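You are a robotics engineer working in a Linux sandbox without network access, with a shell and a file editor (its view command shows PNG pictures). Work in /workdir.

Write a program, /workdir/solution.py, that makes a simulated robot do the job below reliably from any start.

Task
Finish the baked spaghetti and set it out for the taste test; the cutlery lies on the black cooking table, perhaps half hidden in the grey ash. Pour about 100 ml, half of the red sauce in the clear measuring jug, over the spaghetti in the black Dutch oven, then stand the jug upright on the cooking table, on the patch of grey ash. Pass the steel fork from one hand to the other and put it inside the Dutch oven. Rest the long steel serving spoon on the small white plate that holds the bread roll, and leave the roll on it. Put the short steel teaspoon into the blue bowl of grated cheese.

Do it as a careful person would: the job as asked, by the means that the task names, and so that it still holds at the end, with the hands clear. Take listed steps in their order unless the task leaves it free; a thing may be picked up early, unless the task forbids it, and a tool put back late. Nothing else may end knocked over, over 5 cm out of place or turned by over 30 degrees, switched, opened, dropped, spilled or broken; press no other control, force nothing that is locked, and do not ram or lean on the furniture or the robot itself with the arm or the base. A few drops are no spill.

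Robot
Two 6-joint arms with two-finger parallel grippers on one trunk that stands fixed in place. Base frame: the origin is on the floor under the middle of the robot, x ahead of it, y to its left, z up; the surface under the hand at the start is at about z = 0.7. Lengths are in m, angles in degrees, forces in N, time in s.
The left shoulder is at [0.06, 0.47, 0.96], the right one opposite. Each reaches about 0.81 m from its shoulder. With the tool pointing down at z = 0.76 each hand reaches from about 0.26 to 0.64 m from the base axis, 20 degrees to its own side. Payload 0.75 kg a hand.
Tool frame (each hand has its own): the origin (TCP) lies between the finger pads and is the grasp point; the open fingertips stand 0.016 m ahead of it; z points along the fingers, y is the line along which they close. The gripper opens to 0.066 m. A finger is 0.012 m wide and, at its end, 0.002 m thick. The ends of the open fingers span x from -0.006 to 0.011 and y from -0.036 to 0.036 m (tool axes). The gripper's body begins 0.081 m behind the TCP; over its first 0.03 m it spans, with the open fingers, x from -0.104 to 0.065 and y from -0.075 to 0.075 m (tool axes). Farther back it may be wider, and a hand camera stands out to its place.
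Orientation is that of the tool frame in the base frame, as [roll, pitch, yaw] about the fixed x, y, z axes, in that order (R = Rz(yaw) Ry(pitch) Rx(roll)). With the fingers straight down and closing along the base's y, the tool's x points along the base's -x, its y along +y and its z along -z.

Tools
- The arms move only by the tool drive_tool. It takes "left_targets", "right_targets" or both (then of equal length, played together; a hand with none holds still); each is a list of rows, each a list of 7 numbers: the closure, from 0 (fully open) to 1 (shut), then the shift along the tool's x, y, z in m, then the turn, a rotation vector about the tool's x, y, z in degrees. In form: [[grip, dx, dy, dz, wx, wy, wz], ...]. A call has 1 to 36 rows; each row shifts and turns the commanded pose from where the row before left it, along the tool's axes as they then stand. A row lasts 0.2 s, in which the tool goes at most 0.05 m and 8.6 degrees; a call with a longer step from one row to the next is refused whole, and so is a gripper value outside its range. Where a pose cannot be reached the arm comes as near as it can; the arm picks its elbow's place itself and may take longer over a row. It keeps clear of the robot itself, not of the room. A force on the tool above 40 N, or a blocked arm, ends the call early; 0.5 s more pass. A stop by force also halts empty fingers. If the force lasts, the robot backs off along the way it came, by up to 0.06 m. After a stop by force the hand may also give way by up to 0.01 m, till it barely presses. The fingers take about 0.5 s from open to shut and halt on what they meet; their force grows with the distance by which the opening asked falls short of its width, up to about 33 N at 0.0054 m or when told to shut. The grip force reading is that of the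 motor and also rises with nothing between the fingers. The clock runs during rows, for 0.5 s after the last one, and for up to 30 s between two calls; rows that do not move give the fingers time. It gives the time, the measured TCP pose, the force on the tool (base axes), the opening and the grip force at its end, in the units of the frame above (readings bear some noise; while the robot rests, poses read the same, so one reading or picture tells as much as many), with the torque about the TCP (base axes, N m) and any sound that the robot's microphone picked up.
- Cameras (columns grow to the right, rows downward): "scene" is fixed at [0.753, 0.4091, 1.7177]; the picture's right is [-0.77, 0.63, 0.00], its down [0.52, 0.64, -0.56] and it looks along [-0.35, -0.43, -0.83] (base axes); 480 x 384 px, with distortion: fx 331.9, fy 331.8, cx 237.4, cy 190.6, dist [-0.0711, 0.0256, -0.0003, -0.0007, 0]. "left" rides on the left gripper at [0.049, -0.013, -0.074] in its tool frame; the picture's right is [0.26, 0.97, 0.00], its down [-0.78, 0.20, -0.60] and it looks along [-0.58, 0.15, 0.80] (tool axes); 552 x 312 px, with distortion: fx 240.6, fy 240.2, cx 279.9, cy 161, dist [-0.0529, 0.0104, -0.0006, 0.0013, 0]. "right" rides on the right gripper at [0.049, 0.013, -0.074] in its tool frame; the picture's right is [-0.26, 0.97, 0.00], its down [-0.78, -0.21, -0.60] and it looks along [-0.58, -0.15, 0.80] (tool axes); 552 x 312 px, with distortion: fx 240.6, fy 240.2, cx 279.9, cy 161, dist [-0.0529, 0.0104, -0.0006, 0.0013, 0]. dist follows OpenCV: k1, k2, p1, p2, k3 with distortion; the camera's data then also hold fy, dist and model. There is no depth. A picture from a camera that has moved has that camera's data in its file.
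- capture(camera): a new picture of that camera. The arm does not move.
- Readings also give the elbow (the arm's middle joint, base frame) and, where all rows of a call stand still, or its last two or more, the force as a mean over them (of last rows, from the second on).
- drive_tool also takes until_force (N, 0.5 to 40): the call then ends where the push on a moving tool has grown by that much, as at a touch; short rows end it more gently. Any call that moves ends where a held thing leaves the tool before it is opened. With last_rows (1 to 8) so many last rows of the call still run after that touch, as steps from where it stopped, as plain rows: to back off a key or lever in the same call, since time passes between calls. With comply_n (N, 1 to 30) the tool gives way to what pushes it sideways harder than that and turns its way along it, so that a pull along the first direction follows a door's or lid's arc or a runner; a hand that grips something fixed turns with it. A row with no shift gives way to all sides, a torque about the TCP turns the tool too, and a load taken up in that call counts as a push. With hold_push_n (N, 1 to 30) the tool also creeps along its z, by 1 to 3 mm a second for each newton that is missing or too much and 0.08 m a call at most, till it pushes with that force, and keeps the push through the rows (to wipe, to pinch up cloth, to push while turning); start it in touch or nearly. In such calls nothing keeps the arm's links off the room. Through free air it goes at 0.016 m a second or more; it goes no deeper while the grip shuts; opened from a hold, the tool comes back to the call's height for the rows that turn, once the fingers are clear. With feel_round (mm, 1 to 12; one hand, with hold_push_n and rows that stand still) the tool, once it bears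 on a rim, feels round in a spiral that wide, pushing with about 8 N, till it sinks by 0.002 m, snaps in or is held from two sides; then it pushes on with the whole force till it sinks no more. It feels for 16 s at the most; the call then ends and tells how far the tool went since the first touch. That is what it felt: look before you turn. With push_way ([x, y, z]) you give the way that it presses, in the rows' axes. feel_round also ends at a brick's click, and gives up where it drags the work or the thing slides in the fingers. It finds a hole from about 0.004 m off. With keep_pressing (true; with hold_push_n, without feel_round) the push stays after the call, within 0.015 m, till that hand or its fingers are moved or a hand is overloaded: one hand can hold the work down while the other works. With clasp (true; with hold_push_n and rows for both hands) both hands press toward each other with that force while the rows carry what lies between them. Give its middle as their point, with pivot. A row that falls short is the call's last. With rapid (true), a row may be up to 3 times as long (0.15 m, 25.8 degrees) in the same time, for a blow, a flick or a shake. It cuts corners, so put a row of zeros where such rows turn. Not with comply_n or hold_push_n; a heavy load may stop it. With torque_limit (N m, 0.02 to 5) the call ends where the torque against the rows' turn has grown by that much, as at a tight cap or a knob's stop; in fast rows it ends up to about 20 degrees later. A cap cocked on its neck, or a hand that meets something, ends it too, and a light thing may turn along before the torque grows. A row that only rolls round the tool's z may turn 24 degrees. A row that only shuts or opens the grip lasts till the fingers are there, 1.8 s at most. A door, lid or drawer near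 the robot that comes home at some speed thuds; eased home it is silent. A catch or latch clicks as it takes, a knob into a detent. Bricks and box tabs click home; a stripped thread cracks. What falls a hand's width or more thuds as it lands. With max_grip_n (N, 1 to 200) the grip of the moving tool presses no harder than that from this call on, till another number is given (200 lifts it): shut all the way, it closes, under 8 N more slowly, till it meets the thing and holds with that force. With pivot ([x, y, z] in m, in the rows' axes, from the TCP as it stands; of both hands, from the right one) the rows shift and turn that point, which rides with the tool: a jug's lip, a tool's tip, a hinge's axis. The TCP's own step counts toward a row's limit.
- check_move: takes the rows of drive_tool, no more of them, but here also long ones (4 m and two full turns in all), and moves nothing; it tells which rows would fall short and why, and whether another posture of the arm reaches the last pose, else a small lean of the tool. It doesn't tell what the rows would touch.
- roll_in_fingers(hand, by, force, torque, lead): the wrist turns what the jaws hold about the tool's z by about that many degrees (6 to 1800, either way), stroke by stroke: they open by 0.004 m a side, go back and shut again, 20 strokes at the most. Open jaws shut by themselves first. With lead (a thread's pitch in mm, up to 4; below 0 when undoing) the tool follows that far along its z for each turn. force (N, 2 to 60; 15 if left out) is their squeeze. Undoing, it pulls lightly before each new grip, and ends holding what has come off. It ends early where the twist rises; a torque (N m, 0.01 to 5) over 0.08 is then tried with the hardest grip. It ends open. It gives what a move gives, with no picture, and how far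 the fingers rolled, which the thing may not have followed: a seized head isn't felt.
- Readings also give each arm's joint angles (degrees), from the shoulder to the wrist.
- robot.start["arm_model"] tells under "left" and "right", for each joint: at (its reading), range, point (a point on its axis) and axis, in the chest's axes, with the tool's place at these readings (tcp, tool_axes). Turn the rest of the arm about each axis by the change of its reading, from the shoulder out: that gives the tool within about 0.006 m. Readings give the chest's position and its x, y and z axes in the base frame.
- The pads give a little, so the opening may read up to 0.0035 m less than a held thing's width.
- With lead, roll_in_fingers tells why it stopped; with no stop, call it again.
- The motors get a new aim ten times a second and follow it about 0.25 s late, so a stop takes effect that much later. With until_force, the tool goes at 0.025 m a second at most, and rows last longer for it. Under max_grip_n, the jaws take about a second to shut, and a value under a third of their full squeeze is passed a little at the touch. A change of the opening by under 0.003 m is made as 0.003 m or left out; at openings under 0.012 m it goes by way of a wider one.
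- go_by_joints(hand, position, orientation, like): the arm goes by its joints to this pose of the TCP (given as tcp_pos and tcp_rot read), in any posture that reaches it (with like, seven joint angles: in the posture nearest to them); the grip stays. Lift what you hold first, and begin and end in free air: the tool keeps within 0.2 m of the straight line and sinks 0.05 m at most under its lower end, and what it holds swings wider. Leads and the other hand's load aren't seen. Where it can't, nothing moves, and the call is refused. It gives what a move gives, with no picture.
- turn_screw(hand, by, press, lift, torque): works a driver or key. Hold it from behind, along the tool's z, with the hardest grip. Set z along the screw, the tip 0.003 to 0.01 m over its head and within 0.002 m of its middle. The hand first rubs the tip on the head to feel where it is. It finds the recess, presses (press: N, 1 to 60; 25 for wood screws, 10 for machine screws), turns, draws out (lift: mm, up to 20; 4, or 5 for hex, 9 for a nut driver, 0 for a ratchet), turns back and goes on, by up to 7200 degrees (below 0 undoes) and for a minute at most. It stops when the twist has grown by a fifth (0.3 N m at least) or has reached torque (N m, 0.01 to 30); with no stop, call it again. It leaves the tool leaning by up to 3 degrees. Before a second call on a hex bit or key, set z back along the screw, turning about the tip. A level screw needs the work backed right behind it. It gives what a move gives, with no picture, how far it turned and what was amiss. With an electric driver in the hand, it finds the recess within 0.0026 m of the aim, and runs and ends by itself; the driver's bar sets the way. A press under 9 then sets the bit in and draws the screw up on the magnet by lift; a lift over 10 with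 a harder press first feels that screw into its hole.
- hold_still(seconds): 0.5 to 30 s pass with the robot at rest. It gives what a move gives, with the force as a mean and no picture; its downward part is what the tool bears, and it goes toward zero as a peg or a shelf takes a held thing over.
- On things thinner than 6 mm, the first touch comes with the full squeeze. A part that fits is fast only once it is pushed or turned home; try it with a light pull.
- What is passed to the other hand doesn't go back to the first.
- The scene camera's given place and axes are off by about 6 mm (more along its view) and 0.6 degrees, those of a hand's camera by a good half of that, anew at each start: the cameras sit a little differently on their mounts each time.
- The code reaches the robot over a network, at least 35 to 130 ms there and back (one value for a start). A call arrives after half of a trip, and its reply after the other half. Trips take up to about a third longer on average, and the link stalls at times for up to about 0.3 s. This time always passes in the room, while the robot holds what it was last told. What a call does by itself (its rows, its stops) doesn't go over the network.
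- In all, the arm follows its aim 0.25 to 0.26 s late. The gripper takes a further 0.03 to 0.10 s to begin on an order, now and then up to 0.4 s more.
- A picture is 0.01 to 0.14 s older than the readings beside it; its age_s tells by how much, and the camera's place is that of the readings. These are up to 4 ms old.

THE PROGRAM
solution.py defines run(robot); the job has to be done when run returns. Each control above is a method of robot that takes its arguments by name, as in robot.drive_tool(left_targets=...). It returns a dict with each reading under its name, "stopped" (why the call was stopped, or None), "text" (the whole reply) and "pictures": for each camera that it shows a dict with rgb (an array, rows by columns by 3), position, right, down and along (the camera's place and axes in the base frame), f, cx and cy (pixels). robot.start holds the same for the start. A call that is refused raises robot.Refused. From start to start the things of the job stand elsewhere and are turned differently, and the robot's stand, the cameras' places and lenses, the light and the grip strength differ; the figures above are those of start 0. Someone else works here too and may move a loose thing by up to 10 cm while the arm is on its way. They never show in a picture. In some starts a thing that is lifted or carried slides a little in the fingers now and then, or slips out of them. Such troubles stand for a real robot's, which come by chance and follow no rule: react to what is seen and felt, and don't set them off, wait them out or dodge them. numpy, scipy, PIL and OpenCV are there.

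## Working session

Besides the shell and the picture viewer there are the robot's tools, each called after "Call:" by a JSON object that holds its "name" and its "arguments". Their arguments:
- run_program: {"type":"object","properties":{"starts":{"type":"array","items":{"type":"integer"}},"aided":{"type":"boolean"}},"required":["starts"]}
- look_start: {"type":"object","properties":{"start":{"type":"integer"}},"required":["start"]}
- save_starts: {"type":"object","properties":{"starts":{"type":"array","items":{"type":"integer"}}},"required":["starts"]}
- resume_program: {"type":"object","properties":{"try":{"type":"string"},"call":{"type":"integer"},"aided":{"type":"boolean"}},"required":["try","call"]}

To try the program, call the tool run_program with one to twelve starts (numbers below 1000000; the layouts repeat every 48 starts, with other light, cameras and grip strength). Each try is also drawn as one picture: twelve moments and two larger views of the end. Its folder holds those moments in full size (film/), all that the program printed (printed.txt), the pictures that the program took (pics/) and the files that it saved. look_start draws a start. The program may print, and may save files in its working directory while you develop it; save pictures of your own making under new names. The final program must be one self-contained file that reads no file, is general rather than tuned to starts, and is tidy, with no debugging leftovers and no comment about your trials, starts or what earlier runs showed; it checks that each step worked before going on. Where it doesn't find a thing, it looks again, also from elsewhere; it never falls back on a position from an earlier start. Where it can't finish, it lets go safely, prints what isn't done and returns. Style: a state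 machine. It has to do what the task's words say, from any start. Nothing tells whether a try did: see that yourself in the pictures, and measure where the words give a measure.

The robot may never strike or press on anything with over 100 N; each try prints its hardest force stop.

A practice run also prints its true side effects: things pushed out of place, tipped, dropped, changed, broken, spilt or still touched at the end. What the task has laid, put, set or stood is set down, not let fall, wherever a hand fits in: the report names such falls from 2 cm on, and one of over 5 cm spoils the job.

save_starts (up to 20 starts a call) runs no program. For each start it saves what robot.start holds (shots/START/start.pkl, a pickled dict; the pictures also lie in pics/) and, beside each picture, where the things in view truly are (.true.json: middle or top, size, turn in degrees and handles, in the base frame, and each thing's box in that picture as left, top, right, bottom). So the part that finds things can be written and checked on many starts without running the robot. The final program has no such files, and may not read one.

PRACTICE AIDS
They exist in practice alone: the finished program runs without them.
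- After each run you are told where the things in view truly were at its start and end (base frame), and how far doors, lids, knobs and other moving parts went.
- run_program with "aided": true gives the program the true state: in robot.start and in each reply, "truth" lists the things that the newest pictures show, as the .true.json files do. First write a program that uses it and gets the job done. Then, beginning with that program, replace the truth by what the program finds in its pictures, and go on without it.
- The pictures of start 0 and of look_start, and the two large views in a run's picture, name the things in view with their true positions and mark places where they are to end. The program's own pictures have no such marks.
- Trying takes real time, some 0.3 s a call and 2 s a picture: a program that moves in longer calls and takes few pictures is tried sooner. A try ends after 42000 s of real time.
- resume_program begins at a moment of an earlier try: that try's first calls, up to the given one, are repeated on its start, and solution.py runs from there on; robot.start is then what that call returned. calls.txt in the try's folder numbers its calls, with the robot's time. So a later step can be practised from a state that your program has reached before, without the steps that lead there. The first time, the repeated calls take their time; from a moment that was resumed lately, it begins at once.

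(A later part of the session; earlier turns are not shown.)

```bash
cd /workdir && cat src/e_room.py
```

```text
# ------------------------------------------------------------------ the room

class Room:
    """What is known of the surroundings, and the ways through them."""

    PLATFORM_EDGE, PLATFORM_TOP = 0.18, 0.835
    RAILING_TOP = 1.13
    # Things are sought in this order, since a small outline also fits a part of a larger one.
    NAMES = ("oven", "plate", "roll", "bowl", "jug", "serving spoon", "fork", "teaspoon")
    OVER_ALL, OVER_TABLE = 0.87, 0.725
    DIRECTIONS = unit([d for d in np.ndindex(3, 3, 3) if d != (1, 1, 1)] - np.ones(3))

    def __init__(self, arms):
        self.left, self.right = self.arms = arms
        self.things = {name: Thing(name) for name in self.NAMES}
        self.table = Thing("table")
        self.margin = 0.006

    @property
    def floor(self):
        """The height under which a hand does not go to look; it is over all things while a tall one is not found."""
        return self.OVER_ALL if any(self.things[name].pose is None for name in ("oven", "jug")) else self.OVER_TABLE

    @property
    def wall(self):
        """Where the wind shield and the railing stand behind the table."""
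        return self.table.centre[0] + TABLE_DEPTH if self.table.standing else 0.59

    @property
    def worktop(self):
        """Two opposite corners of the table top to the left of the oven."""
        (x, y, _), oven = self.table.centre, self.things["oven"]
        return (x, oven.centre[1] + oven.shape.radius), (x + TABLE_DEPTH, y)

    def inset(self, points):
        """How far points lie within the near and the left edge of the table."""
        local = carry(inverse(self.table.pose), points)
        return np.minimum(local[..., 0], -local[..., 1])

    def obstacles(self, ignore=(), arm=None):
        """A search tree of points on the things, and on an arm."""
        clouds = [thing.points() for thing in self.things.values() if thing.standing and thing not in ignore]
        if arm:
            centres, radii = arm.balls(arm.pose, load=arm.load)
            clouds.append((centres[:, None] + radii[:, None, None] * self.DIRECTIONS).reshape(-1, 3))
        return cKDTree(np.vstack(clouds + [[[9.0, 9.0, 9.0]]]), 32, compact_nodes=False, balanced_tree=False)

    def other(self, arm):
        return self.left if arm is self.right else self.right

    def gaps(self, tree, centres, radii, floor=0.0):
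        """The free space round balls."""
        x, z = centres[..., 0], centres[..., 2]
        gap = np.minimum(tree.query(centres, distance_upper_bound=0.08)[0], 0.08)
        gap = np.minimum(gap, np.maximum(self.wall - x, z - self.RAILING_TOP))
        gap = np.minimum(gap, np.hypot(np.maximum(x - self.PLATFORM_EDGE, 0), np.maximum(z - self.PLATFORM_TOP, 0)))
        return np.minimum(gap, z - floor) - radii

    def free_space(self, arm, poses, tree, opening=None, load=None, floor=0.0):
        """The least free space round an arm at each of the poses, that between its camera and its forearm included."""
        centres, radii = arm.balls(poses, opening, load)
        fold = np.linalg.norm(centres[:, -8:] - carry(poses, [CAMERA]), axis=-1).min(-1)
        return np.minimum(3 * (fold - 0.069), self.gaps(tree, centres, radii, floor).min(-1))

    def clearance(self, arm, poses, tree, opening=None, load=None, floor=0.0):
        """Like the free space, but also -1 where the arm cannot take the pose."""
        result = np.where(arm.reach(poses) > 0, 0.0, -1.0)
        result[result == 0] = self.free_space(arm, poses[result == 0], tree, opening, load, floor)
        return result

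    def cramped(self, arm):
        """Whether a hand is close to the table, a thing or the other arm."""
        return self.free_space(arm, arm.pose[None], self.obstacles(arm=self.other(arm)), floor=TABLE_Z)[0] < 0.02

    def beside(self, arm):
        """The things, still to be dealt with, that an arm is close to."""
        centres, radii = arm.balls(arm.pose)
        return [thing for thing in self.things.values()
                if thing.standing and not thing.done and (cdist(thing.points(), centres) - radii).min() < 0.015]

    def difficulty(self, arm, poses, opening, ignore, strictness=1.0):
        """The cost of taking or leaving something at each of the poses; infinite where the hand does not fit in."""
        margin = self.margin * strictness
        ways = np.stack([poses, withdrawn(poses, 0.035), withdrawn(poses, 0.075), raised(poses, 0.07)])
        leeway, tree = arm.reach(ways).min(0), self.obstacles(ignore)
        gap = np.where(leeway > 330 * margin, 1.0, -1.0)
        for way in ways:
            gap[gap > margin] = np.minimum(gap[gap > margin], self.free_space(arm, way[gap > margin], tree, opening))
        return np.where(gap > margin, np.maximum(0.022 - gap, 0) / 0.006 + np.maximum(12 - leeway, 0) / 5, np.inf)

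    def risk(self, arm, path, tree, least=-1.0):
        """The cost of a path: its length, and more where it comes near things. An empty hand should not sweep along low;
        a load should stay low and well over the table. The cost is infinite if the arm cannot follow the path
        or has less room than `least`."""
        gaps, leeway = self.free_space(arm, path, tree, load=arm.load, floor=TABLE_Z), arm.reach(path)
        if gaps.min() < least or leeway.min() < min(leeway[0], 0) - 1 or np.abs(np.diff(arm.joints(path), axis=0)).max() > 25:
            return np.inf
        centres = arm.balls(path, load=arm.load)[0]
        steps, heights = np.diff(centres, axis=0), centres[1:, :, 2]
        lengths = np.linalg.norm(steps, axis=-1).max(1)
        cost = lengths @ (1 + (np.maximum(0.04 - gaps[1:], 0) / 0.005) ** 2)
        if arm.held:
            drops = heights.min(1) - TABLE_Z
            return cost + lengths @ (drops / 0.025 + np.maximum(0.03 + drops / 2 - self.inset(path[1:, :3, 3]), 0) / 0.008)
        return cost + 8 * (np.linalg.norm(steps[..., :2], axis=-1) * (heights < self.OVER_ALL)).max(1).sum()

    def way_up(self, arm, pose, height, tree):
        """The safest pose at a height to which the arm can rise straight from a pose."""
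        rise = max(height - pose[2, 3], 0)
        slopes = np.vstack([np.zeros(3), 0.3 * heading(np.arange(0, 360, 60)), 0.8 * heading(np.array([-90, -45, 0]))])
        aims = shift(rise * (UP + slopes)) @ pose
        return min(aims, key=lambda aim: self.risk(arm, line(pose, aim), tree)) if rise else pose

    def route(self, arm, goal):
        """The safest of several paths to a pose, or None if none is free."""
        start, tree = arm.pose, self.obstacles(arm=self.other(arm))
        first, last = self.free_space(arm, np.array([start, goal]), tree, load=arm.load, floor=TABLE_Z)
        least = min(first, max(last, 0), 0.017) - 0.012
        best, cost = None, np.inf
        for height in min(start[2, 3], goal[2, 3]) + np.array([0, 0.05, 0.10, 0.15, 0.21, 0.28]):
            A, B = (self.way_up(arm, pose, height, tree) for pose in (start, goal))
            paths = [np.concatenate([line(start, A), middle, line(B, goal)]) for middle in self.ways(arm, A, B)]
            risks = [self.risk(arm, path, tree, least) for path in paths]
            if min(risks) < cost:
                best, cost = paths[np.argmin(risks)], min(risks)
            elif best is not None and height > self.OVER_ALL:
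                break
        return best

    @staticmethod
    def ways(arm, A, B):
        """Ways from A to B. They keep an upright hand upright."""
        a, b = arm.joints(A), arm.joints(B)
        share = np.linspace(0, 1, int(np.abs(b - a).max() / 1.5) + 2)[:, None]
        for bulge in (0, 12, 25):
            yield arm.forward(a + share * (b - a) + np.sin(np.pi * share) * [0, -bulge, 0.6 * bulge, 0, 0.4 * bulge, 0])
        yield line(A, B)

    def outlooks(self, arm, points, distance, slants, earlier=()):
        """Poses from which the arm's camera sees most of the points, best first.
        Directions from which earlier views have seen a point count for less; a full hand looks past what it holds."""
        points = np.asarray(points)
        aims = turn("y", [-28, 28]) @ turn("x", -14) if arm.held else turn("x", [-6, -22])
        slant, side, aim, roll = combinations(slants, np.arange(0, 360, 30), (0, 1), np.arange(0, 360, 20))
        cameras = (shift(points.mean(0)) @ turn("z", side) @ turn("y", 180 - slant) @ shift(0, 0, -distance)
                   @ turn("z", roll) @ aims[aim])
        poses = cameras @ inverse(arm.mount)
        usable = self.clearance(arm, poses, self.obstacles(arm=self.other(arm)), load=arm.load, floor=self.floor) > 0.025
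        usable &= arm.leeway(arm.joints(poses)) > 8
        poses, cameras = poses[usable], cameras[usable]
        if not len(poses):
            return poses
        eyes = cameras[:, None, :3, 3]
        gain = pick(arm.open_view(), arm.camera.to_pixels(carry(inverse(cameras), points)))
        gain *= self.unhidden(eyes, points)
        for view in earlier:
            alike = np.exp(-(np.linalg.norm(unit(eyes - points) - unit(view.eye - points), axis=-1) / 0.5) ** 2)
            gain *= 1 - view.sample(view.open_view, points) * (0.3 + 0.6 * alike)
        travel = np.abs(arm.joints(poses) - arm.joints(arm.read)).max(1)
        return poses[np.argsort(-gain.sum(1) * (1 - travel / 1200))]

    def unhidden(self, eyes, points):
        """Whether the lines from the eyes to the points pass by the platform and the tall things."""
        rise = eyes - points
        spots = points + rise * ((self.PLATFORM_TOP - points[:, 2]) / rise[..., 2])[..., None]
        free = (spots[..., 0] > self.PLATFORM_EDGE) | (points[:, 2] > self.PLATFORM_TOP)
        for thing in self.things.values():
            if not (thing.standing and thing.shape.radius):
                continue
            centre, top = thing.pose[:3, 3], thing.pose[2, 3] + thing.shape.height
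            outside = np.linalg.norm((points - centre)[:, :2], axis=-1) > thing.shape.radius + 0.05 * (thing.name == "jug")
            for share in (0.5, 1.0):
                spots = points + rise * (share * np.maximum(top - points[:, 2], 0) / rise[..., 2])[..., None]
                free &= ~outside | (np.linalg.norm((spots - centre)[..., :2], axis=-1) > thing.shape.radius)
        return free
```

```bash
cd /workdir && cat src/head.py src/a_geometry.py src/c_arm.py
```

```text
import contextlib
import copy
import enum
from collections import Counter, namedtuple

import cv2
import numpy as np
from scipy import linalg, ndimage, optimize
from scipy.spatial import cKDTree
from scipy.spatial.distance import cdist
from scipy.spatial.transform import Rotation


# ------------------------------------------------------------------ geometry

UP = np.array([0.0, 0.0, 1.0])
TABLE_Z, TABLE_DEPTH, ASH_TOP = 0.70, 0.39, 0.008


def unit(v):
    v = np.asarray(v, float)
    return v / np.maximum(np.linalg.norm(v, axis=-1, keepdims=True), 1e-12)


def wrap(degrees):
    return (np.asarray(degrees) + 180.0) % 360.0 - 180.0


def heading(degrees):
    """Level unit vectors with the given bearings."""
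    a = np.radians(degrees)
    return np.stack([np.cos(a), np.sin(a), np.zeros_like(a)], -1)


def bearing(v):
    v = np.asarray(v)
    return np.degrees(np.arctan2(v[..., 1], v[..., 0]))


def shift(x, y=None, z=None):
    """Translations as 4 x 4 poses, from vectors or from their three parts."""
    p = np.asarray(x, float) if y is None else np.stack(np.broadcast_arrays(x, y, z), -1)
    T = np.tile(np.eye(4), p.shape[:-1] + (1, 1))
    T[..., :3, 3] = p
    return T


def turn(axis, degrees):
    """Rotations about the x, y or z axis as 4 x 4 poses."""
    a = np.radians(np.asarray(degrees, float))
    i, j = {"x": (1, 2), "y": (2, 0), "z": (0, 1)}[axis]
    T = np.tile(np.eye(4), a.shape + (1, 1))
    T[..., i, i] = T[..., j, j] = np.cos(a)
    T[..., j, i] = np.sin(a)
    T[..., i, j] = -np.sin(a)
    return T


def make_pose(R, p):
    T = shift(p)
    T[..., :3, :3] = R
    return T


def inverse(T):
    R = np.swapaxes(T[..., :3, :3], -1, -2)
    return make_pose(R, -(R @ T[..., :3, 3:])[..., 0])


def carry(T, points):
    """Points (n x 3) taken through one pose or many."""
    return np.asarray(points) @ np.swapaxes(T[..., :3, :3], -1, -2) + T[..., None, :3, 3]


def nudged(T, change):
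    """Poses shifted by change[:3] and turned about their origins by change[3:] (radians), in base axes."""
    change = np.asarray(change)
    R = Rotation.from_rotvec(change[..., 3:].reshape(-1, 3)).as_matrix().reshape(change.shape[:-1] + (3, 3))
    return make_pose(R @ T[..., :3, :3], T[..., :3, 3] + change[..., :3])


def difference(A, B):
    """The change for which nudged(A, change) is B."""
    R = B[..., :3, :3] @ np.swapaxes(A[..., :3, :3], -1, -2)
    spin = Rotation.from_matrix(R.reshape(-1, 3, 3)).as_rotvec().reshape(R.shape[:-1])
    return np.concatenate([B[..., :3, 3] - A[..., :3, 3], spin], -1)


def apart(A, B):
    """Distance (m) and angle (degrees) between poses."""
    change = difference(A, B)
    return np.linalg.norm(change[..., :3], axis=-1), np.degrees(np.linalg.norm(change[..., 3:], axis=-1))


def line(A, B):
    """Closely spaced poses along the straight way from A to B."""
    distance, angle = apart(A, B)
    count = int(max(distance / 0.008, angle / 2.5)) + 2
    return nudged(A, np.linspace(0, 1, count)[:, None] * difference(A, B))


def through(*poses):
    return np.concatenate([line(A, B) for A, B in zip(poses, poses[1:])])


def raised(T, height):
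    return shift(0, 0, height) @ T


def withdrawn(T, distance):
    return T @ shift(0, 0, -distance)


def combinations(*values):
    """All combinations of the values, as one flat array for each argument."""
    return [v.ravel() for v in np.meshgrid(*values, indexing="ij")]


def cheapest(costs, count):
    """The numbers of at most so many of the least finite costs."""
    return np.argsort(costs, kind="stable")[:min(np.isfinite(costs).sum(), count)]
# ------------------------------------------------------------------ arms

class Setback(Exception):
    """A step did not go as planned. `thing` is a thing that is no longer where it was taken to be,
    and `blocked` an arm that has met something unforeseen."""

    def __init__(self, message, thing=None, blocked=None):
        super().__init__(message)
        self.thing, self.blocked = thing, blocked


FULL_OPENING, EMPTY_OPENING = 0.066, 0.0004
TIP, CAMERA = 0.016, (0.047, 0.0, -0.096)
# Cross sections of a finger: tool z, least and greatest tool x, inner and outer face beyond half the opening.
FINGER = np.array([[TIP, -0.002, 0.007, 0.0, 0.004], [-0.030, -0.0183, 0.018, 0.0043, 0.024],
                   [-0.050, -0.025, 0.026, 0.006, 0.038], [-0.081, -0.020, 0.024, 0.006, 0.036]])
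PAD = 0.0025
# The gripper's body, cameras and wrist as balls: tool x, y, z and radius.
PALM = np.array([[x, y, -0.099, 0.019] for x in (-0.01, 0.01) for y in np.linspace(-0.058, 0.058, 7)]
                + [[-0.080, 0, -0.108, 0.031], [-0.045, 0, -0.110, 0.022]]
                + [[CAMERA[0], y, CAMERA[2], 0.019] for y in (-0.012, 0.012)] + [[0, 0, z, 0.038] for z in (-0.135, -0.165, -0.195)])


def finger_section(z):
    return [np.interp(-z, -FINGER[:, 0], FINGER[:, k]) for k in range(1, 5)]


def hand_balls(opening):
    balls = []
    for z in (0.013, 0.007, 0.0, -0.008, -0.018, -0.030, -0.045, -0.062):
        low, high, inner, outer = finger_section(z)
        radius = max((outer - inner) / 2, 0.003)
        balls += [[x, side * (opening + inner + outer) / 2, z, radius]
                  for x in (low + radius * 0.8, high - radius * 0.8) for side in (-1, 1)]
    return np.vstack([balls, PALM])


class Arm:
    """One arm. Poses given to it are true poses of the TCP; it converts them to its own readings."""

    ELBOW = np.array([0.06, 0.0, 0.3])
    FOREARM, HAND = 0.3, 0.1997
    LOWEST = np.array([-170, -95, 30, -160, 14, -169.0])
    HIGHEST = np.array([170, 67, 168, 160, 118, 169.0])
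    SAG = np.array([0, 0.9, 0.25, 0, 0, 0])
    FRICTION = np.array([0.18, 0.8, 0.45, 0.25, 0.25, 0.25])
    TOUCH = 14.0

    def __init__(self, robot, name):
        self.robot, self.name = robot, name
        start = robot.start
        self.shoulder = np.array(start["arm_model"][name]["point"][1]) + start["chest position"]
        self.note(start)
        self.command = self.read.copy()
        self.asked_opening = FULL_OPENING
        self.lag = np.c_[self.SAG, self.FRICTION]
        self.lag_spread = np.eye(2) * (0.3 * self.FRICTION[:, None, None]) ** 2
        self.error_weights = np.zeros(self.error_basis(self.read).shape[-1])
        self.held = self.grips = None
        self.mask_margin = 21
        self.camera = View(start["pictures"][name])
        self.mount = inverse(self.read) @ self.camera.pose

    def note(self, reply):
        R = Rotation.from_euler("xyz", reply[self.name + "_tcp_rot"], degrees=True).as_matrix()
        self.read = make_pose(R, reply[self.name + "_tcp_pos"])
        self.opening = reply[self.name + "_gripper_width"]
        self.reply = reply

    # kinematics

    def frames(self, q):
        """The frames of the six joints and of the TCP."""
        q = np.moveaxis(np.asarray(q), -1, 0)
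        waist = shift(self.shoulder) @ turn("z", q[0])
        upper = waist @ turn("y", q[1])
        fore = upper @ shift(self.ELBOW) @ turn("y", q[2])
        roll = fore @ shift(0, 0, self.FOREARM) @ turn("z", q[3])
        wrist = roll @ turn("y", q[4])
        hand = wrist @ turn("z", q[5])
        return waist, upper, fore, roll, wrist, hand, hand @ shift(0, 0, self.HAND)

    def forward(self, q):
        return self.frames(q)[-1]

    def joints(self, T):
        """Joint angles with the elbow up and the wrist bent down; the arm is stretched where T is too far."""
        wrist = T[..., :3, 3] - self.HAND * T[..., :3, 2] - self.shoulder
        upper, offset = np.linalg.norm(self.ELBOW), np.degrees(np.arctan2(self.ELBOW[0], self.ELBOW[2]))
        span = np.linalg.norm(wrist, axis=-1)

        def arccos(x):
            return np.degrees(np.arccos(np.clip(x, -1, 1)))

        waist = bearing(wrist)
        elbow = arccos((span ** 2 - upper ** 2 - self.FOREARM ** 2) / (2 * upper * self.FOREARM)) + offset
        lift = arccos(wrist[..., 2] / span) - arccos((span ** 2 + upper ** 2 - self.FOREARM ** 2) / (2 * upper * span)) - offset
        M = turn("y", -lift - elbow) @ turn("z", -waist) @ T
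        twist = np.degrees(np.arctan2(M[..., 2, 1], -M[..., 2, 0]))
        return np.stack([waist, lift, elbow, bearing(M[..., :3, 2]), arccos(M[..., 2, 2]), twist], -1)

    def leeway(self, q):
        """Degrees left to the nearest joint limit."""
        return np.minimum(q - self.LOWEST, self.HIGHEST - q).min(-1)

    def reach(self, T):
        """The leeway of the joints at true poses."""
        leeway = self.leeway(self.joints(T))
        close = np.abs(leeway) < 20
        leeway[close] = self.leeway(self.joints(self.as_read(T[close])))
        return leeway

    def error_basis(self, T):
        """The ways in which the true pose may differ from a read one, each scaled to its usual size:
        joint offsets, sag of the joints, a misplaced base and a misplaced camera."""
        frames = self.frames(self.joints(T))
        tcp = T[..., :3, 3]
        columns = []

        def swing(axis, pivot, degrees):
            axis = np.broadcast_to(axis, tcp.shape) * np.radians(degrees)
            columns.append(np.concatenate([np.cross(axis, tcp - pivot), axis], -1))

        def slide(axis, metres):
            columns.append(np.concatenate([np.broadcast_to(axis, tcp.shape) * metres, 0 * tcp], -1))

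        weight_at = tcp - 0.1 * T[..., :3, 2]
        for frame, along, offset, sag in zip(frames, (2, 1, 1, 2, 1, 2), (1.5, 1.5, 1.5, 3, 2, 2.5), (0, 1, 2, 8, 8, 0)):
            axis, pivot = frame[..., :3, along], frame[..., :3, 3]
            swing(axis, pivot, offset)
            if sag:
                swing(axis, pivot, sag * (np.cross(weight_at - pivot, -UP) * axis).sum(-1, keepdims=True))
        for k in range(3):
            slide(np.eye(3)[k], 0.007)
            swing(np.eye(3)[k], self.shoulder, 1.2)
            slide(T[..., :3, k], 0.004)
            swing(T[..., :3, k], tcp, 1.0)
        return np.stack(columns, -1)

    def as_true(self, T):
        return nudged(T, self.error_basis(T) @ self.error_weights)

    def as_read(self, T):
        read = T
        for _ in range(2):
            read = nudged(T, -self.error_basis(read) @ self.error_weights)
        return read

    @property
    def pose(self):
        return self.as_true(self.read)

    @property
    def load(self):
        """Points on the held thing, in the tool frame."""
        return carry(inverse(self.held.grip), self.held.shape.rough) if self.held else None

    def balls(self, T, opening=None, load=None):
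        """Centres and radii of balls that cover the arm, the hand and a load (points in the tool frame)."""
        hand = hand_balls(max(self.opening, self.asked_opening) if opening is None else opening)
        if load is not None:
            hand = np.vstack([hand, np.c_[load, np.full(len(load), 0.002)]])
        frames = self.frames(self.joints(T))
        elbow, wrist = frames[2][..., None, :3, 3], frames[3][..., None, :3, 3]
        forearm = elbow + np.linspace(0, 0.87, 8)[:, None] * (wrist - elbow)
        return np.concatenate([carry(T, hand[:, :3]), forearm], -2), np.r_[hand[:, 3], [0.034] * 8]

    def open_view(self):
        """Where the hand's camera sees past the fingers and the cutlery in them (1) and where not (0)."""
        clouds = hulls(self.held, inverse(self.held.grip)) if self.held and self.held.name in CUTLERY else []
        sections = [(z, *finger_section(z)) for z in np.linspace(TIP, -0.064, 17)]
        for side in (-1, 1):
            slices = [[[x, side * (self.opening / 2 + y), z] for x in (low, high) for y in (inner, outer)]
                      for z, low, high, inner, outer in sections]
            clouds += [near + far for near, far in zip(slices, slices[1:])]
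        mask = self.camera.past(carry(inverse(self.mount), cloud) for cloud in clouds)
        return cv2.erode(mask, np.ones((self.mask_margin,) * 2)).astype(np.float32)

    def remount(self, offset):
        """Corrects the camera's place, given by how much the fingers seem to be off theirs."""
        self.mount = shift(-offset) @ self.mount
        self.mask_margin = 7

    # motion

    def take_command(self):
        """Makes the pose at which the arm stands its commanded pose."""
        pose = self.forward(self.joints(self.read) - self.lag[:, 0])
        angles = Rotation.from_matrix(pose[:3, :3]).as_euler("xyz", degrees=True)
        try:
            self.note(self.robot.go_by_joints(hand=self.name, position=pose[:3, 3].tolist(), orientation=angles.tolist(),
                                              like=self.reply[self.name + "_joint angles"]))
            self.command = pose
        except self.robot.Refused:
            self.command = self.read.copy()

    def send(self, commands):
        """Drives through commanded poses, one to a row."""
        for first in range(0, len(commands), 36):
            poses = np.concatenate([[self.command], commands[first:first + 36]])
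            steps = inverse(poses[:-1]) @ poses[1:]
            turns = Rotation.from_matrix(steps[:, :3, :3]).as_rotvec(degrees=True)
            rows = np.c_[np.full(len(steps), 1 - self.asked_opening / FULL_OPENING), steps[:, :3, 3], turns]
            reply = self.robot.drive_tool(**{self.name + "_targets": rows.tolist()})
            self.note(reply)
            self.command = poses[-1]
            stopped, short = reply["stopped"], "out of reach" in reply["text"]
            if stopped or short:
                self.take_command()
            if stopped:
                self.check_hold()
                raise Setback(f"the {self.name} arm was {stopped}", blocked=self)
            if short:
                raise Setback(f"the {self.name} arm fell short")

    def follow(self, path, pace=1.0, free=True):
        """Moves along true poses at a share of full pace, with a lead against the joints' sag and friction.
        Free moves, which touch nothing, serve to learn both."""
        now = self.joints(self.read)
        q = self.joints(self.as_read(path))
        if self.leeway(q[1:]).min() < min(self.leeway(now), 0) - 4:
            raise Setback(f"the {self.name} arm cannot reach there")
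        q += np.linspace(1, 0, len(q))[:, None] ** 4 * wrap(now - q[0])
        poses = self.forward(q)
        distance, angle = apart(poses[:-1], poses[1:])
        effort = np.maximum(np.maximum(distance / 0.04, angle / 7.2), np.abs(np.diff(q, axis=0)).max(1) / 11.0)
        effort = np.r_[0, np.cumsum(effort / pace + 1e-9)]
        count = int(np.ceil(effort[-1])) + 2
        speed = np.minimum(np.minimum(np.arange(count) + 1, count - np.arange(count)), 3)
        times = np.cumsum(speed) / speed.sum() * effort[-1]
        q = np.stack([np.interp(times, effort, q[:, k]) for k in range(6)], -1)

        sag, friction = self.lag.T
        lead = np.clip((self.joints(self.command) - now + sag) / friction, -1, 1)
        commands, last = [self.command], now
        for row in q:
            lead, last = np.clip(lead + (row - last) / 0.06, -1, 1), row
            aim = self.forward(row - sag + lead * friction)
            distance, angle = apart(commands[-1], aim)
            parts = int(max(distance / 0.046, angle / 8.0)) + 1
            commands += list(nudged(commands[-1], np.outer(np.arange(1, parts + 1) / parts, difference(commands[-1], aim))))
        self.send(np.array(commands[1:]))
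        if free:
            self.learn_lag(self.joints(self.read) - q[-1], lead, np.abs(q[-1] - now)[1:].max())

    def learn_lag(self, miss, lead, travel):
        """One step of a Kalman filter for each joint's sag and friction; both change with the posture."""
        drift = self.FRICTION * (0.08 + 0.008 * min(travel, 40))
        spread = self.lag_spread + np.eye(2) * drift[:, None, None] ** 2
        effect = np.c_[np.ones(6), -lead]
        shared = (spread @ effect[..., None])[..., 0]
        noise = 0.08 ** 2 + ((1 - np.abs(lead)) * self.FRICTION) ** 2
        gain = shared / ((effect * shared).sum(1) + noise)[:, None]
        self.lag += gain * np.clip(miss, -1.5, 1.5)[:, None]
        self.lag[:, 1] = np.clip(self.lag[:, 1], 0.2 * self.FRICTION, 3 * self.FRICTION)
        self.lag_spread = spread - gain[:, :, None] * shared[:, None]

    def settle(self, goal, within):
        """Corrects the pose until the TCP is near the goal. Returns False if something holds the hand up above it."""
        for _ in range(4):
            distance, angle = apart(self.pose, goal)
            if distance < within and angle < within * 700:
                break
            self.follow(line(self.pose, goal), 0.3)
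            if self.pose[2, 3] > goal[2, 3] + within and self.reply[self.name + "_force"][2] > self.TOUCH:
                return False
        return True

    def set_opening(self, opening):
        self.asked_opening = opening
        self.send(self.command[None])

    def wait(self, seconds):
        self.note(self.robot.hold_still(seconds=seconds))

    def check_hold(self):
        """Checks by the fingers' opening that what the hand holds is still between them."""
        thing = self.held
        if thing and self.opening < EMPTY_OPENING:
            thing.pose = self.pose @ inverse(thing.grip)
            self.held, thing.grip, self.asked_opening = None, None, self.grips.release
            raise Setback(f"the {thing.name} has slipped out of the {self.name} hand", thing)
```

```bash
cd /workdir && cat src/i_handling.py src/ii_pouring.py src/j_job.py
```

```text
# ------------------------------------------------------------------ handling

class Hands(Lookout):
    """Picks things up, passes them on and sets them down."""

    APPROACH, CLOSE, LAST_WAY, NUDGE = 0.075, 0.03, 0.015, 0.015

    def __init__(self, robot):
        super().__init__(robot)
        self.sauce = 2 * PORTION

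    def check_holds(self):
        """Checks by the latest readings that both hands still hold what they held."""
        reply = max((arm.reply for arm in self.arms), key=lambda reply: reply["clock"])
        for arm in self.arms:
            arm.note(reply)
            arm.check_hold()

    def close_in(self, arm, thing, grip, grips, locate):
        """Brings the open fingers round a thing and shuts them. On the way `locate` is given the hand's
        pictures, to correct the thing's pose. After a miss the fingers reach in farther."""
        grip, views = grip @ shift(0, 0, 0.002 * min(thing.misses, 3)), []
        arm.asked_opening = grips.opening
        self.go(arm, withdrawn(thing.pose @ grip, self.APPROACH))
        for distance, within in ((self.APPROACH, 0.006), (self.CLOSE, 0.004), (0.0, 0.0025)):
            if views:
                arm.settle(withdrawn(thing.pose @ grip, distance), within)
            for _ in range(4):
                before = thing.pose @ grip
                views.append(self.snap(arm))
                locate(views)
                arm.settle(withdrawn(thing.pose @ grip, distance), within)
                if apart(before, thing.pose @ grip)[0] < 0.004:
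                    break
                del views[:-1]
        self.check_holds()
        self.grasp(arm, thing, grip, grips)

    def grasp(self, arm, thing, grip, grips):
        """Shuts the fingers on a thing, which comes to lie midway between them."""
        offset = (inverse(thing.pose @ grip) @ arm.pose)[:3, 3]
        arm.set_opening(0.0)
        if not grips.widths[0] <= arm.opening <= grips.widths[1]:
            thing.misses += 1
            arm.set_opening(grips.opening)
            raise Setback(f"the {arm.name} hand did not get hold of the {thing.name}")
        arm.held, arm.grips, thing.grip, thing.misses = thing, grips, grip @ shift(offset * [1, 0, 1]), 0

    def take(self, thing, move, grips):
        """Picks a thing up from the table."""
        arm = move.arm
        self.park(self.room.other(arm))
        self.close_in(arm, thing, move.grip, grips, lambda views: self.confirm(thing, views))
        lifted = raised(arm.pose, 0.04)
        arm.follow(line(arm.pose, lifted), 0.2)
        arm.settle(lifted, 0.01)
        arm.check_hold()

    def hover(self, arm, pose):
        """Brings the held thing over a pose and takes a picture there."""
        self.park(self.room.other(arm))
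        self.go(arm, raised(pose @ arm.held.grip, 0.045 if arm.held.name == "jug" else self.APPROACH))
        return self.snap(arm)

    def put(self, move, holder=None):
        """Sets the held thing down; `holder` is what it is set on, if that is not the table.
        A thing that has slid in the fingers touches down early, and is then pushed no farther."""
        arm, thing, goal = move.arm, move.arm.held, move.goal
        view = self.hover(arm, goal)
        if holder is self.things["oven"]:
            self.follow_oven()
        elif holder:
            rest = inverse(holder.pose) @ goal
            if in_sight(view, holder.shape, holder.pose) <= self.LEAST_SIGHT:
                view = self.look_at(holder.shape, holder.pose, [view])
                self.hover(arm, goal)
            self.confirm(holder, [view])
            goal = holder.pose @ rest
        if arm.settle(raised(goal @ thing.grip, self.LAST_WAY), 0.003):
            if holder is self.things["plate"]:
                goal = self.slide_in(arm, goal)
            self.touch_down(arm, raised(goal @ thing.grip, -0.003 * (thing.name == "jug")))
        thing.pose = goal
        self.let_go(arm)

    def touch_down(self, arm, pose):
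        """Lowers a hand slowly to a pose, or until its load stops it close above that."""
        try:
            arm.follow(line(arm.pose, pose), 0.09, free=False)
        except Setback as setback:
            if not setback.blocked or apart(arm.pose, pose)[0] > 2 * self.LAST_WAY:
                raise

    def slide_in(self, arm, pose):
        """Moves the spoon sideways, just above the plate, to where it cannot slide off the rim, and returns that pose.
        This nudges the roll aside."""
        plate, roll, across = self.things["plate"], self.things["roll"], pose[:3, 1]
        nudge = shift(self.NUDGE * across * np.sign((plate.centre - pose[:3, 3]) @ across))
        above = raised(pose @ arm.held.grip, 0.005)
        arm.follow(through(arm.pose, above, nudge @ above), 0.09, free=False)
        roll.pose = nudge @ roll.pose
        return nudge @ pose

    def let_go(self, arm):
        arm.held.grip = arm.held = None
        with contextlib.suppress(Setback):
            arm.set_opening(arm.grips.release)
            self.back_off(arm)

    def back_off(self, arm):
        """Draws an empty hand back along its fingers, as far as the arm reaches."""
        path = line(arm.pose, withdrawn(arm.pose, self.APPROACH))
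        leeway = arm.reach(path)
        path = path[np.logical_and.accumulate(leeway > min(leeway[0], 0) - 3)]
        if len(path) > 1:
            arm.follow(path, 0.35, free=False)

    def carry_out(self, thing, move, holder=None):
        """Makes a planned move of a thing. If there is none, further plans make do with less room."""
        if move is None:
            self.room.margin /= 2
            raise Setback(f"there is no way to move the {thing.name}")
        if move.arm.held is not thing:
            self.take(thing, move, GRIPS[thing.name])
        self.put(move, holder)

    def bring_within_reach(self, thing, takers):
        """Puts a thing down where one of the takers can pick it up."""
        goals, costs = self.room.stopovers(thing, takers)
        self.carry_out(thing, self.room.best_move(thing, self.arms, GRIPS[thing.name], goals, costs))

    def put_away(self, arm):
        """Puts what a hand holds on a free place, or failing that lowers it on to what is under it."""
        with contextlib.suppress(Setback):
            self.carry_out(arm.held, self.room.best_move(arm.held, [arm], GRIPS[arm.held.name], *self.room.free_places(arm.held)))
        if arm.held:
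            path = line(arm.pose, raised(arm.pose, -0.5))
            free = self.room.clearance(arm, path, self.room.obstacles(), load=arm.load, floor=TABLE_Z) > 0
            path = path[np.logical_and.accumulate(free)]
            if len(path) > 1:
                arm.follow(path, 0.2, free=False)
            arm.held.pose = arm.pose @ inverse(arm.held.grip)
            self.let_go(arm)

    def pass_fork(self):
        """The right hand takes the fork from the left."""
        giver, taker, fork = self.left, self.right, self.left.held
        move = self.room.handover()
        if move is None:
            raise Setback("there is no room to pass the fork")
        if apart(giver.pose, move.goal @ fork.grip)[0] > 0.02:
            self.park(taker)
            self.go(giver, move.goal @ fork.grip)
        giver.settle(move.goal @ fork.grip, 0.008)
        self.snap(giver)
        fork.pose = expected = giver.pose @ inverse(fork.grip)

        def locate(views):
            seen = refine_freely([view.whole() for view in views], FORK_HANDLE, expected, giver.pose, (0.005, 0.004, 0.004, 0, 2, 1))
            fork.pose = shift(((seen - expected) @ move.grip)[:3, 3]) @ expected

        self.close_in(taker, fork, move.grip, PASSING_GRIPS, locate)
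        giver.held = None
        giver.set_opening(GRIPS["fork"].opening)
        self.back_off(giver)
        self.check_holds()
        self.room.fork_passed = True


class Pouring:
    """One visit of the jug to the oven. The jug is tipped to the tilt at which it keeps the wanted volume,
    and back to a lesser tilt, at which the sauce is measured."""

    MEASURING_TILTS = (52, 42, 32, 47)

    def __init__(self, hands):
        self.hands, self.arm, self.jug = hands, hands.right, hands.things["jug"]
        self.direction = hands.room.pouring_direction(self.jug.grip)[1]
        if self.direction is None:
            raise Setback("the jug cannot be tipped over the oven")
        self.gauge = Gauge(self.jug.grip, hands.sauce)
        self.tilt, self.lead = 0.0, 0.0

    def path(self, tilts):
        return self.hands.room.pouring_poses(self.direction, tilts) @ self.jug.grip

    def tip(self, tilt, pace):
        self.arm.follow(self.path(np.linspace(self.tilt, tilt, int(abs(tilt - self.tilt)) + 2)), pace)
        self.tilt = tilt

    def picture(self, tilt):
        self.tip(tilt, 0.25)
        self.arm.wait(0.8)
        return self.hands.snap(self.arm)

    def measure(self, views=()):
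        """Measures the sauce, with further pictures as long as these do not show it well."""
        for tilt in self.MEASURING_TILTS:
            views = [*views[-1:], self.picture(tilt)]
            if self.gauge.read(views):
                self.jug.grip, self.jug.shape, self.hands.sauce = self.gauge.grip, jug_shape(self.gauge.volume), self.gauge.volume
                return
        raise Setback("the sauce in the jug cannot be measured")

    def pour_off(self, amount):
        """Pours so many ml, and learns by how much the tilt has to lead the computed one."""
        tilt = Gauge.tilt_for(self.gauge.volume - amount) + self.lead
        self.tip(Gauge.tilt_for(self.gauge.volume) + self.lead - 3, 0.2)
        self.tip(tilt, 0.05)
        self.arm.wait(3.5)
        self.measure()
        self.lead = np.clip(tilt - Gauge.tilt_for(self.gauge.volume), -10, 10)


# ------------------------------------------------------------------ the job

class State(enum.Enum):
    """Each state's value is the name of the job's method that does its work and returns the next state."""

    SURVEY = "survey"
    SEEK = "seek"
    MAKE_ROOM = "make_room"
    TAKE_JUG = "take_jug"
    POUR = "pour"
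    STAND_JUG = "stand_jug"
    TAKE_FORK = "take_fork"
    PASS_FORK = "pass_fork"
    LAY_CUTLERY = "lay_cutlery"
    CHECK = "check"
    RECOVER = "recover"
    FINISH = "finish"
    END = None


class Job:
    MOST_VISITS, MOST_SURVEYS = 12, 4
    SAUCE_TOLERANCE = 8.0
    # Besides setbacks, pictures that show too little make the fits fail.
    TROUBLES = (Setback, ValueError, IndexError, cv2.error)

    def __init__(self, robot):
        self.hands = Hands(robot)
        self.room, self.things, (self.left, self.right) = self.hands.room, self.hands.things, self.hands.arms
        self.jug, self.fork = self.things["jug"], self.things["fork"]
        self.ash_places = self.sauce_to_keep = self.setback = None
        self.poured = False

    def run(self):
        for arm in self.hands.arms:
            arm.take_command()
        state, visits = State.SURVEY, Counter()
        while state is not State.END:
            visits[state] += 1
            if visits[state] > (self.MOST_SURVEYS if state is State.SURVEY else self.MOST_VISITS):
                state = State.FINISH
            try:
                state = getattr(self, state.value)()
            except (*self.TROUBLES, self.hands.robot.Refused) as setback:
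                print(f"{state.name}: {setback}")
                self.setback, state = setback, State.RECOVER
        undone = ["pouring the sauce"] * (not self.poured) + ["passing the fork"] * (not self.room.fork_passed)
        undone += [f"placing the {name}" for name in ("jug", *CUTLERY) if not self.things[name].checked]
        print("Not done: " + ", ".join(undone) if undone else "The job is done.")

    def missing(self):
        return [thing for thing in self.things.values() if thing.pose is None and not thing.lost]

    def unchecked(self):
        return [thing for thing in self.things.values() if thing.done and not thing.checked]

    def open_pieces(self):
        """The cutlery that is still to be laid, in its order."""
        return [thing for thing in map(self.things.get, CUTLERY) if not (thing.done or thing.pose is None)]

    def next_step(self):
        """The first step that is still open."""
        if self.missing():
            return State.SURVEY if any(thing.last_seen is None for thing in self.missing()) else State.SEEK
        if self.unchecked():
            return State.CHECK
        if not self.jug.done and self.ash_places is None:
            return State.MAKE_ROOM
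        if not self.poured:
            return State.POUR if self.right.held is self.jug and self.right.opening > POURING_GRIPS.widths[0] else State.TAKE_JUG
        if not self.jug.done:
            return State.STAND_JUG
        if self.fork in self.open_pieces() and not self.room.fork_passed:
            return State.PASS_FORK if self.left.held is self.fork else State.TAKE_FORK
        return State.LAY_CUTLERY if self.open_pieces() else State.FINISH

    def survey(self):
        self.ash_places = None
        self.hands.survey()
        return self.next_step()

    def seek(self):
        if self.missing() != [self.jug]:
            self.ash_places = None
        self.hands.seek(self.missing())
        return self.next_step()

    def make_room(self):
        """Sets aside the cutlery that the jug would stand on, or keep the hands from, once it is on the ash."""
        for arm in self.hands.arms:
            if arm.held and arm.held is not self.jug:
                self.hands.put_away(arm)
        places, aside = self.room.ash_plan(self.hands.ash)
        if aside:
            self.hands.carry_out(*aside)
        else:
            self.ash_places = places
        return self.next_step()

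    def take_jug(self):
        takers = {self.right: self.room.pouring_grips()}
        move = self.room.best_pick(self.jug, takers) if self.jug.standing else None
        if move is None:
            self.hands.bring_within_reach(self.jug, takers)
        else:
            self.hands.take(self.jug, move, takers[self.right])
        return self.next_step()

    def pour(self):
        pouring = Pouring(self.hands)
        self.hands.park(self.left)
        self.hands.go(self.right, pouring.path([0])[0])
        self.hands.follow_oven()
        try:
            pouring.measure([pouring.picture(34)])
            if self.sauce_to_keep is None:
                self.sauce_to_keep = self.hands.sauce - (PORTION + self.hands.sauce / 2) / 2
            for share in (0.55, 0.97, 1, 1, 1):
                if self.hands.sauce > self.sauce_to_keep + self.SAUCE_TOLERANCE:
                    pouring.pour_off(share * (self.hands.sauce - self.sauce_to_keep))
            self.poured = self.hands.sauce <= self.sauce_to_keep + self.SAUCE_TOLERANCE
        finally:
            if self.right.held:
                pouring.tip(0, 0.45)
        return self.next_step()

    def stand_jug(self):
        """Only the left hand reaches the ash; the right one leaves the jug for it between the arms."""
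        move = self.room.best_move(self.jug, [self.left], GRIPS["jug"], *self.ash_places, self.room.loose_pieces())
        if move is None:
            if self.right.held is not self.jug:
                self.ash_places = None
            self.hands.bring_within_reach(self.jug, {self.left: GRIPS["jug"]})
        else:
            self.hands.carry_out(self.jug, move)
            self.jug.done = True
        return self.next_step()

    def take_fork(self):
        takers = self.room.takers(self.fork)
        move = self.room.best_pick(self.fork, takers)
        if move is None:
            self.hands.bring_within_reach(self.fork, takers)
        else:
            self.hands.take(self.fork, move, takers[self.left])
        return self.next_step()

    def pass_fork(self):
        self.hands.pass_fork()
        return self.next_step()

    def lay_cutlery(self):
        """Brings the next piece of cutlery to its place."""
        thing = self.open_pieces()[0]
        move = self.room.best_move(thing, self.room.layers(thing), GRIPS[thing.name], *self.room.homes(thing))
        if move is None:
            self.hands.bring_within_reach(thing, self.room.takers(thing))
        else:
            self.hands.carry_out(thing, move, self.things[HOMES[thing.name][0]])
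            thing.done = True
        return self.next_step()

    def check(self):
        self.hands.verify(self.unchecked()[0])
        return self.next_step()

    def recover(self):
        """Takes empty hands back from what they were at, and drops from the record what is in doubt."""
        thing, blocked = getattr(self.setback, "thing", None), getattr(self.setback, "blocked", None)
        doubted = {thing} if thing else set(self.room.beside(blocked) if blocked and not blocked.held else ())
        if self.things["plate"] in doubted:
            doubted.add(self.things["roll"])
        cramped = [arm for arm in self.hands.arms if not arm.held and self.room.cramped(arm)]
        for thing in doubted:
            thing.forget()
        self.hands.check_holds()
        for arm in cramped:
            self.hands.back_off(arm)
        return self.next_step()

    def finish(self):
        """Leaves both hands empty and clear of everything."""
        for arm in sorted(self.hands.arms, key=lambda arm: arm.held is not None):
            with contextlib.suppress(*self.TROUBLES, self.hands.robot.Refused):
                if arm.held:
                    self.hands.put_away(arm)
                self.hands.park(arm)
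        return State.END


def run(robot):
    Job(robot).run()
```

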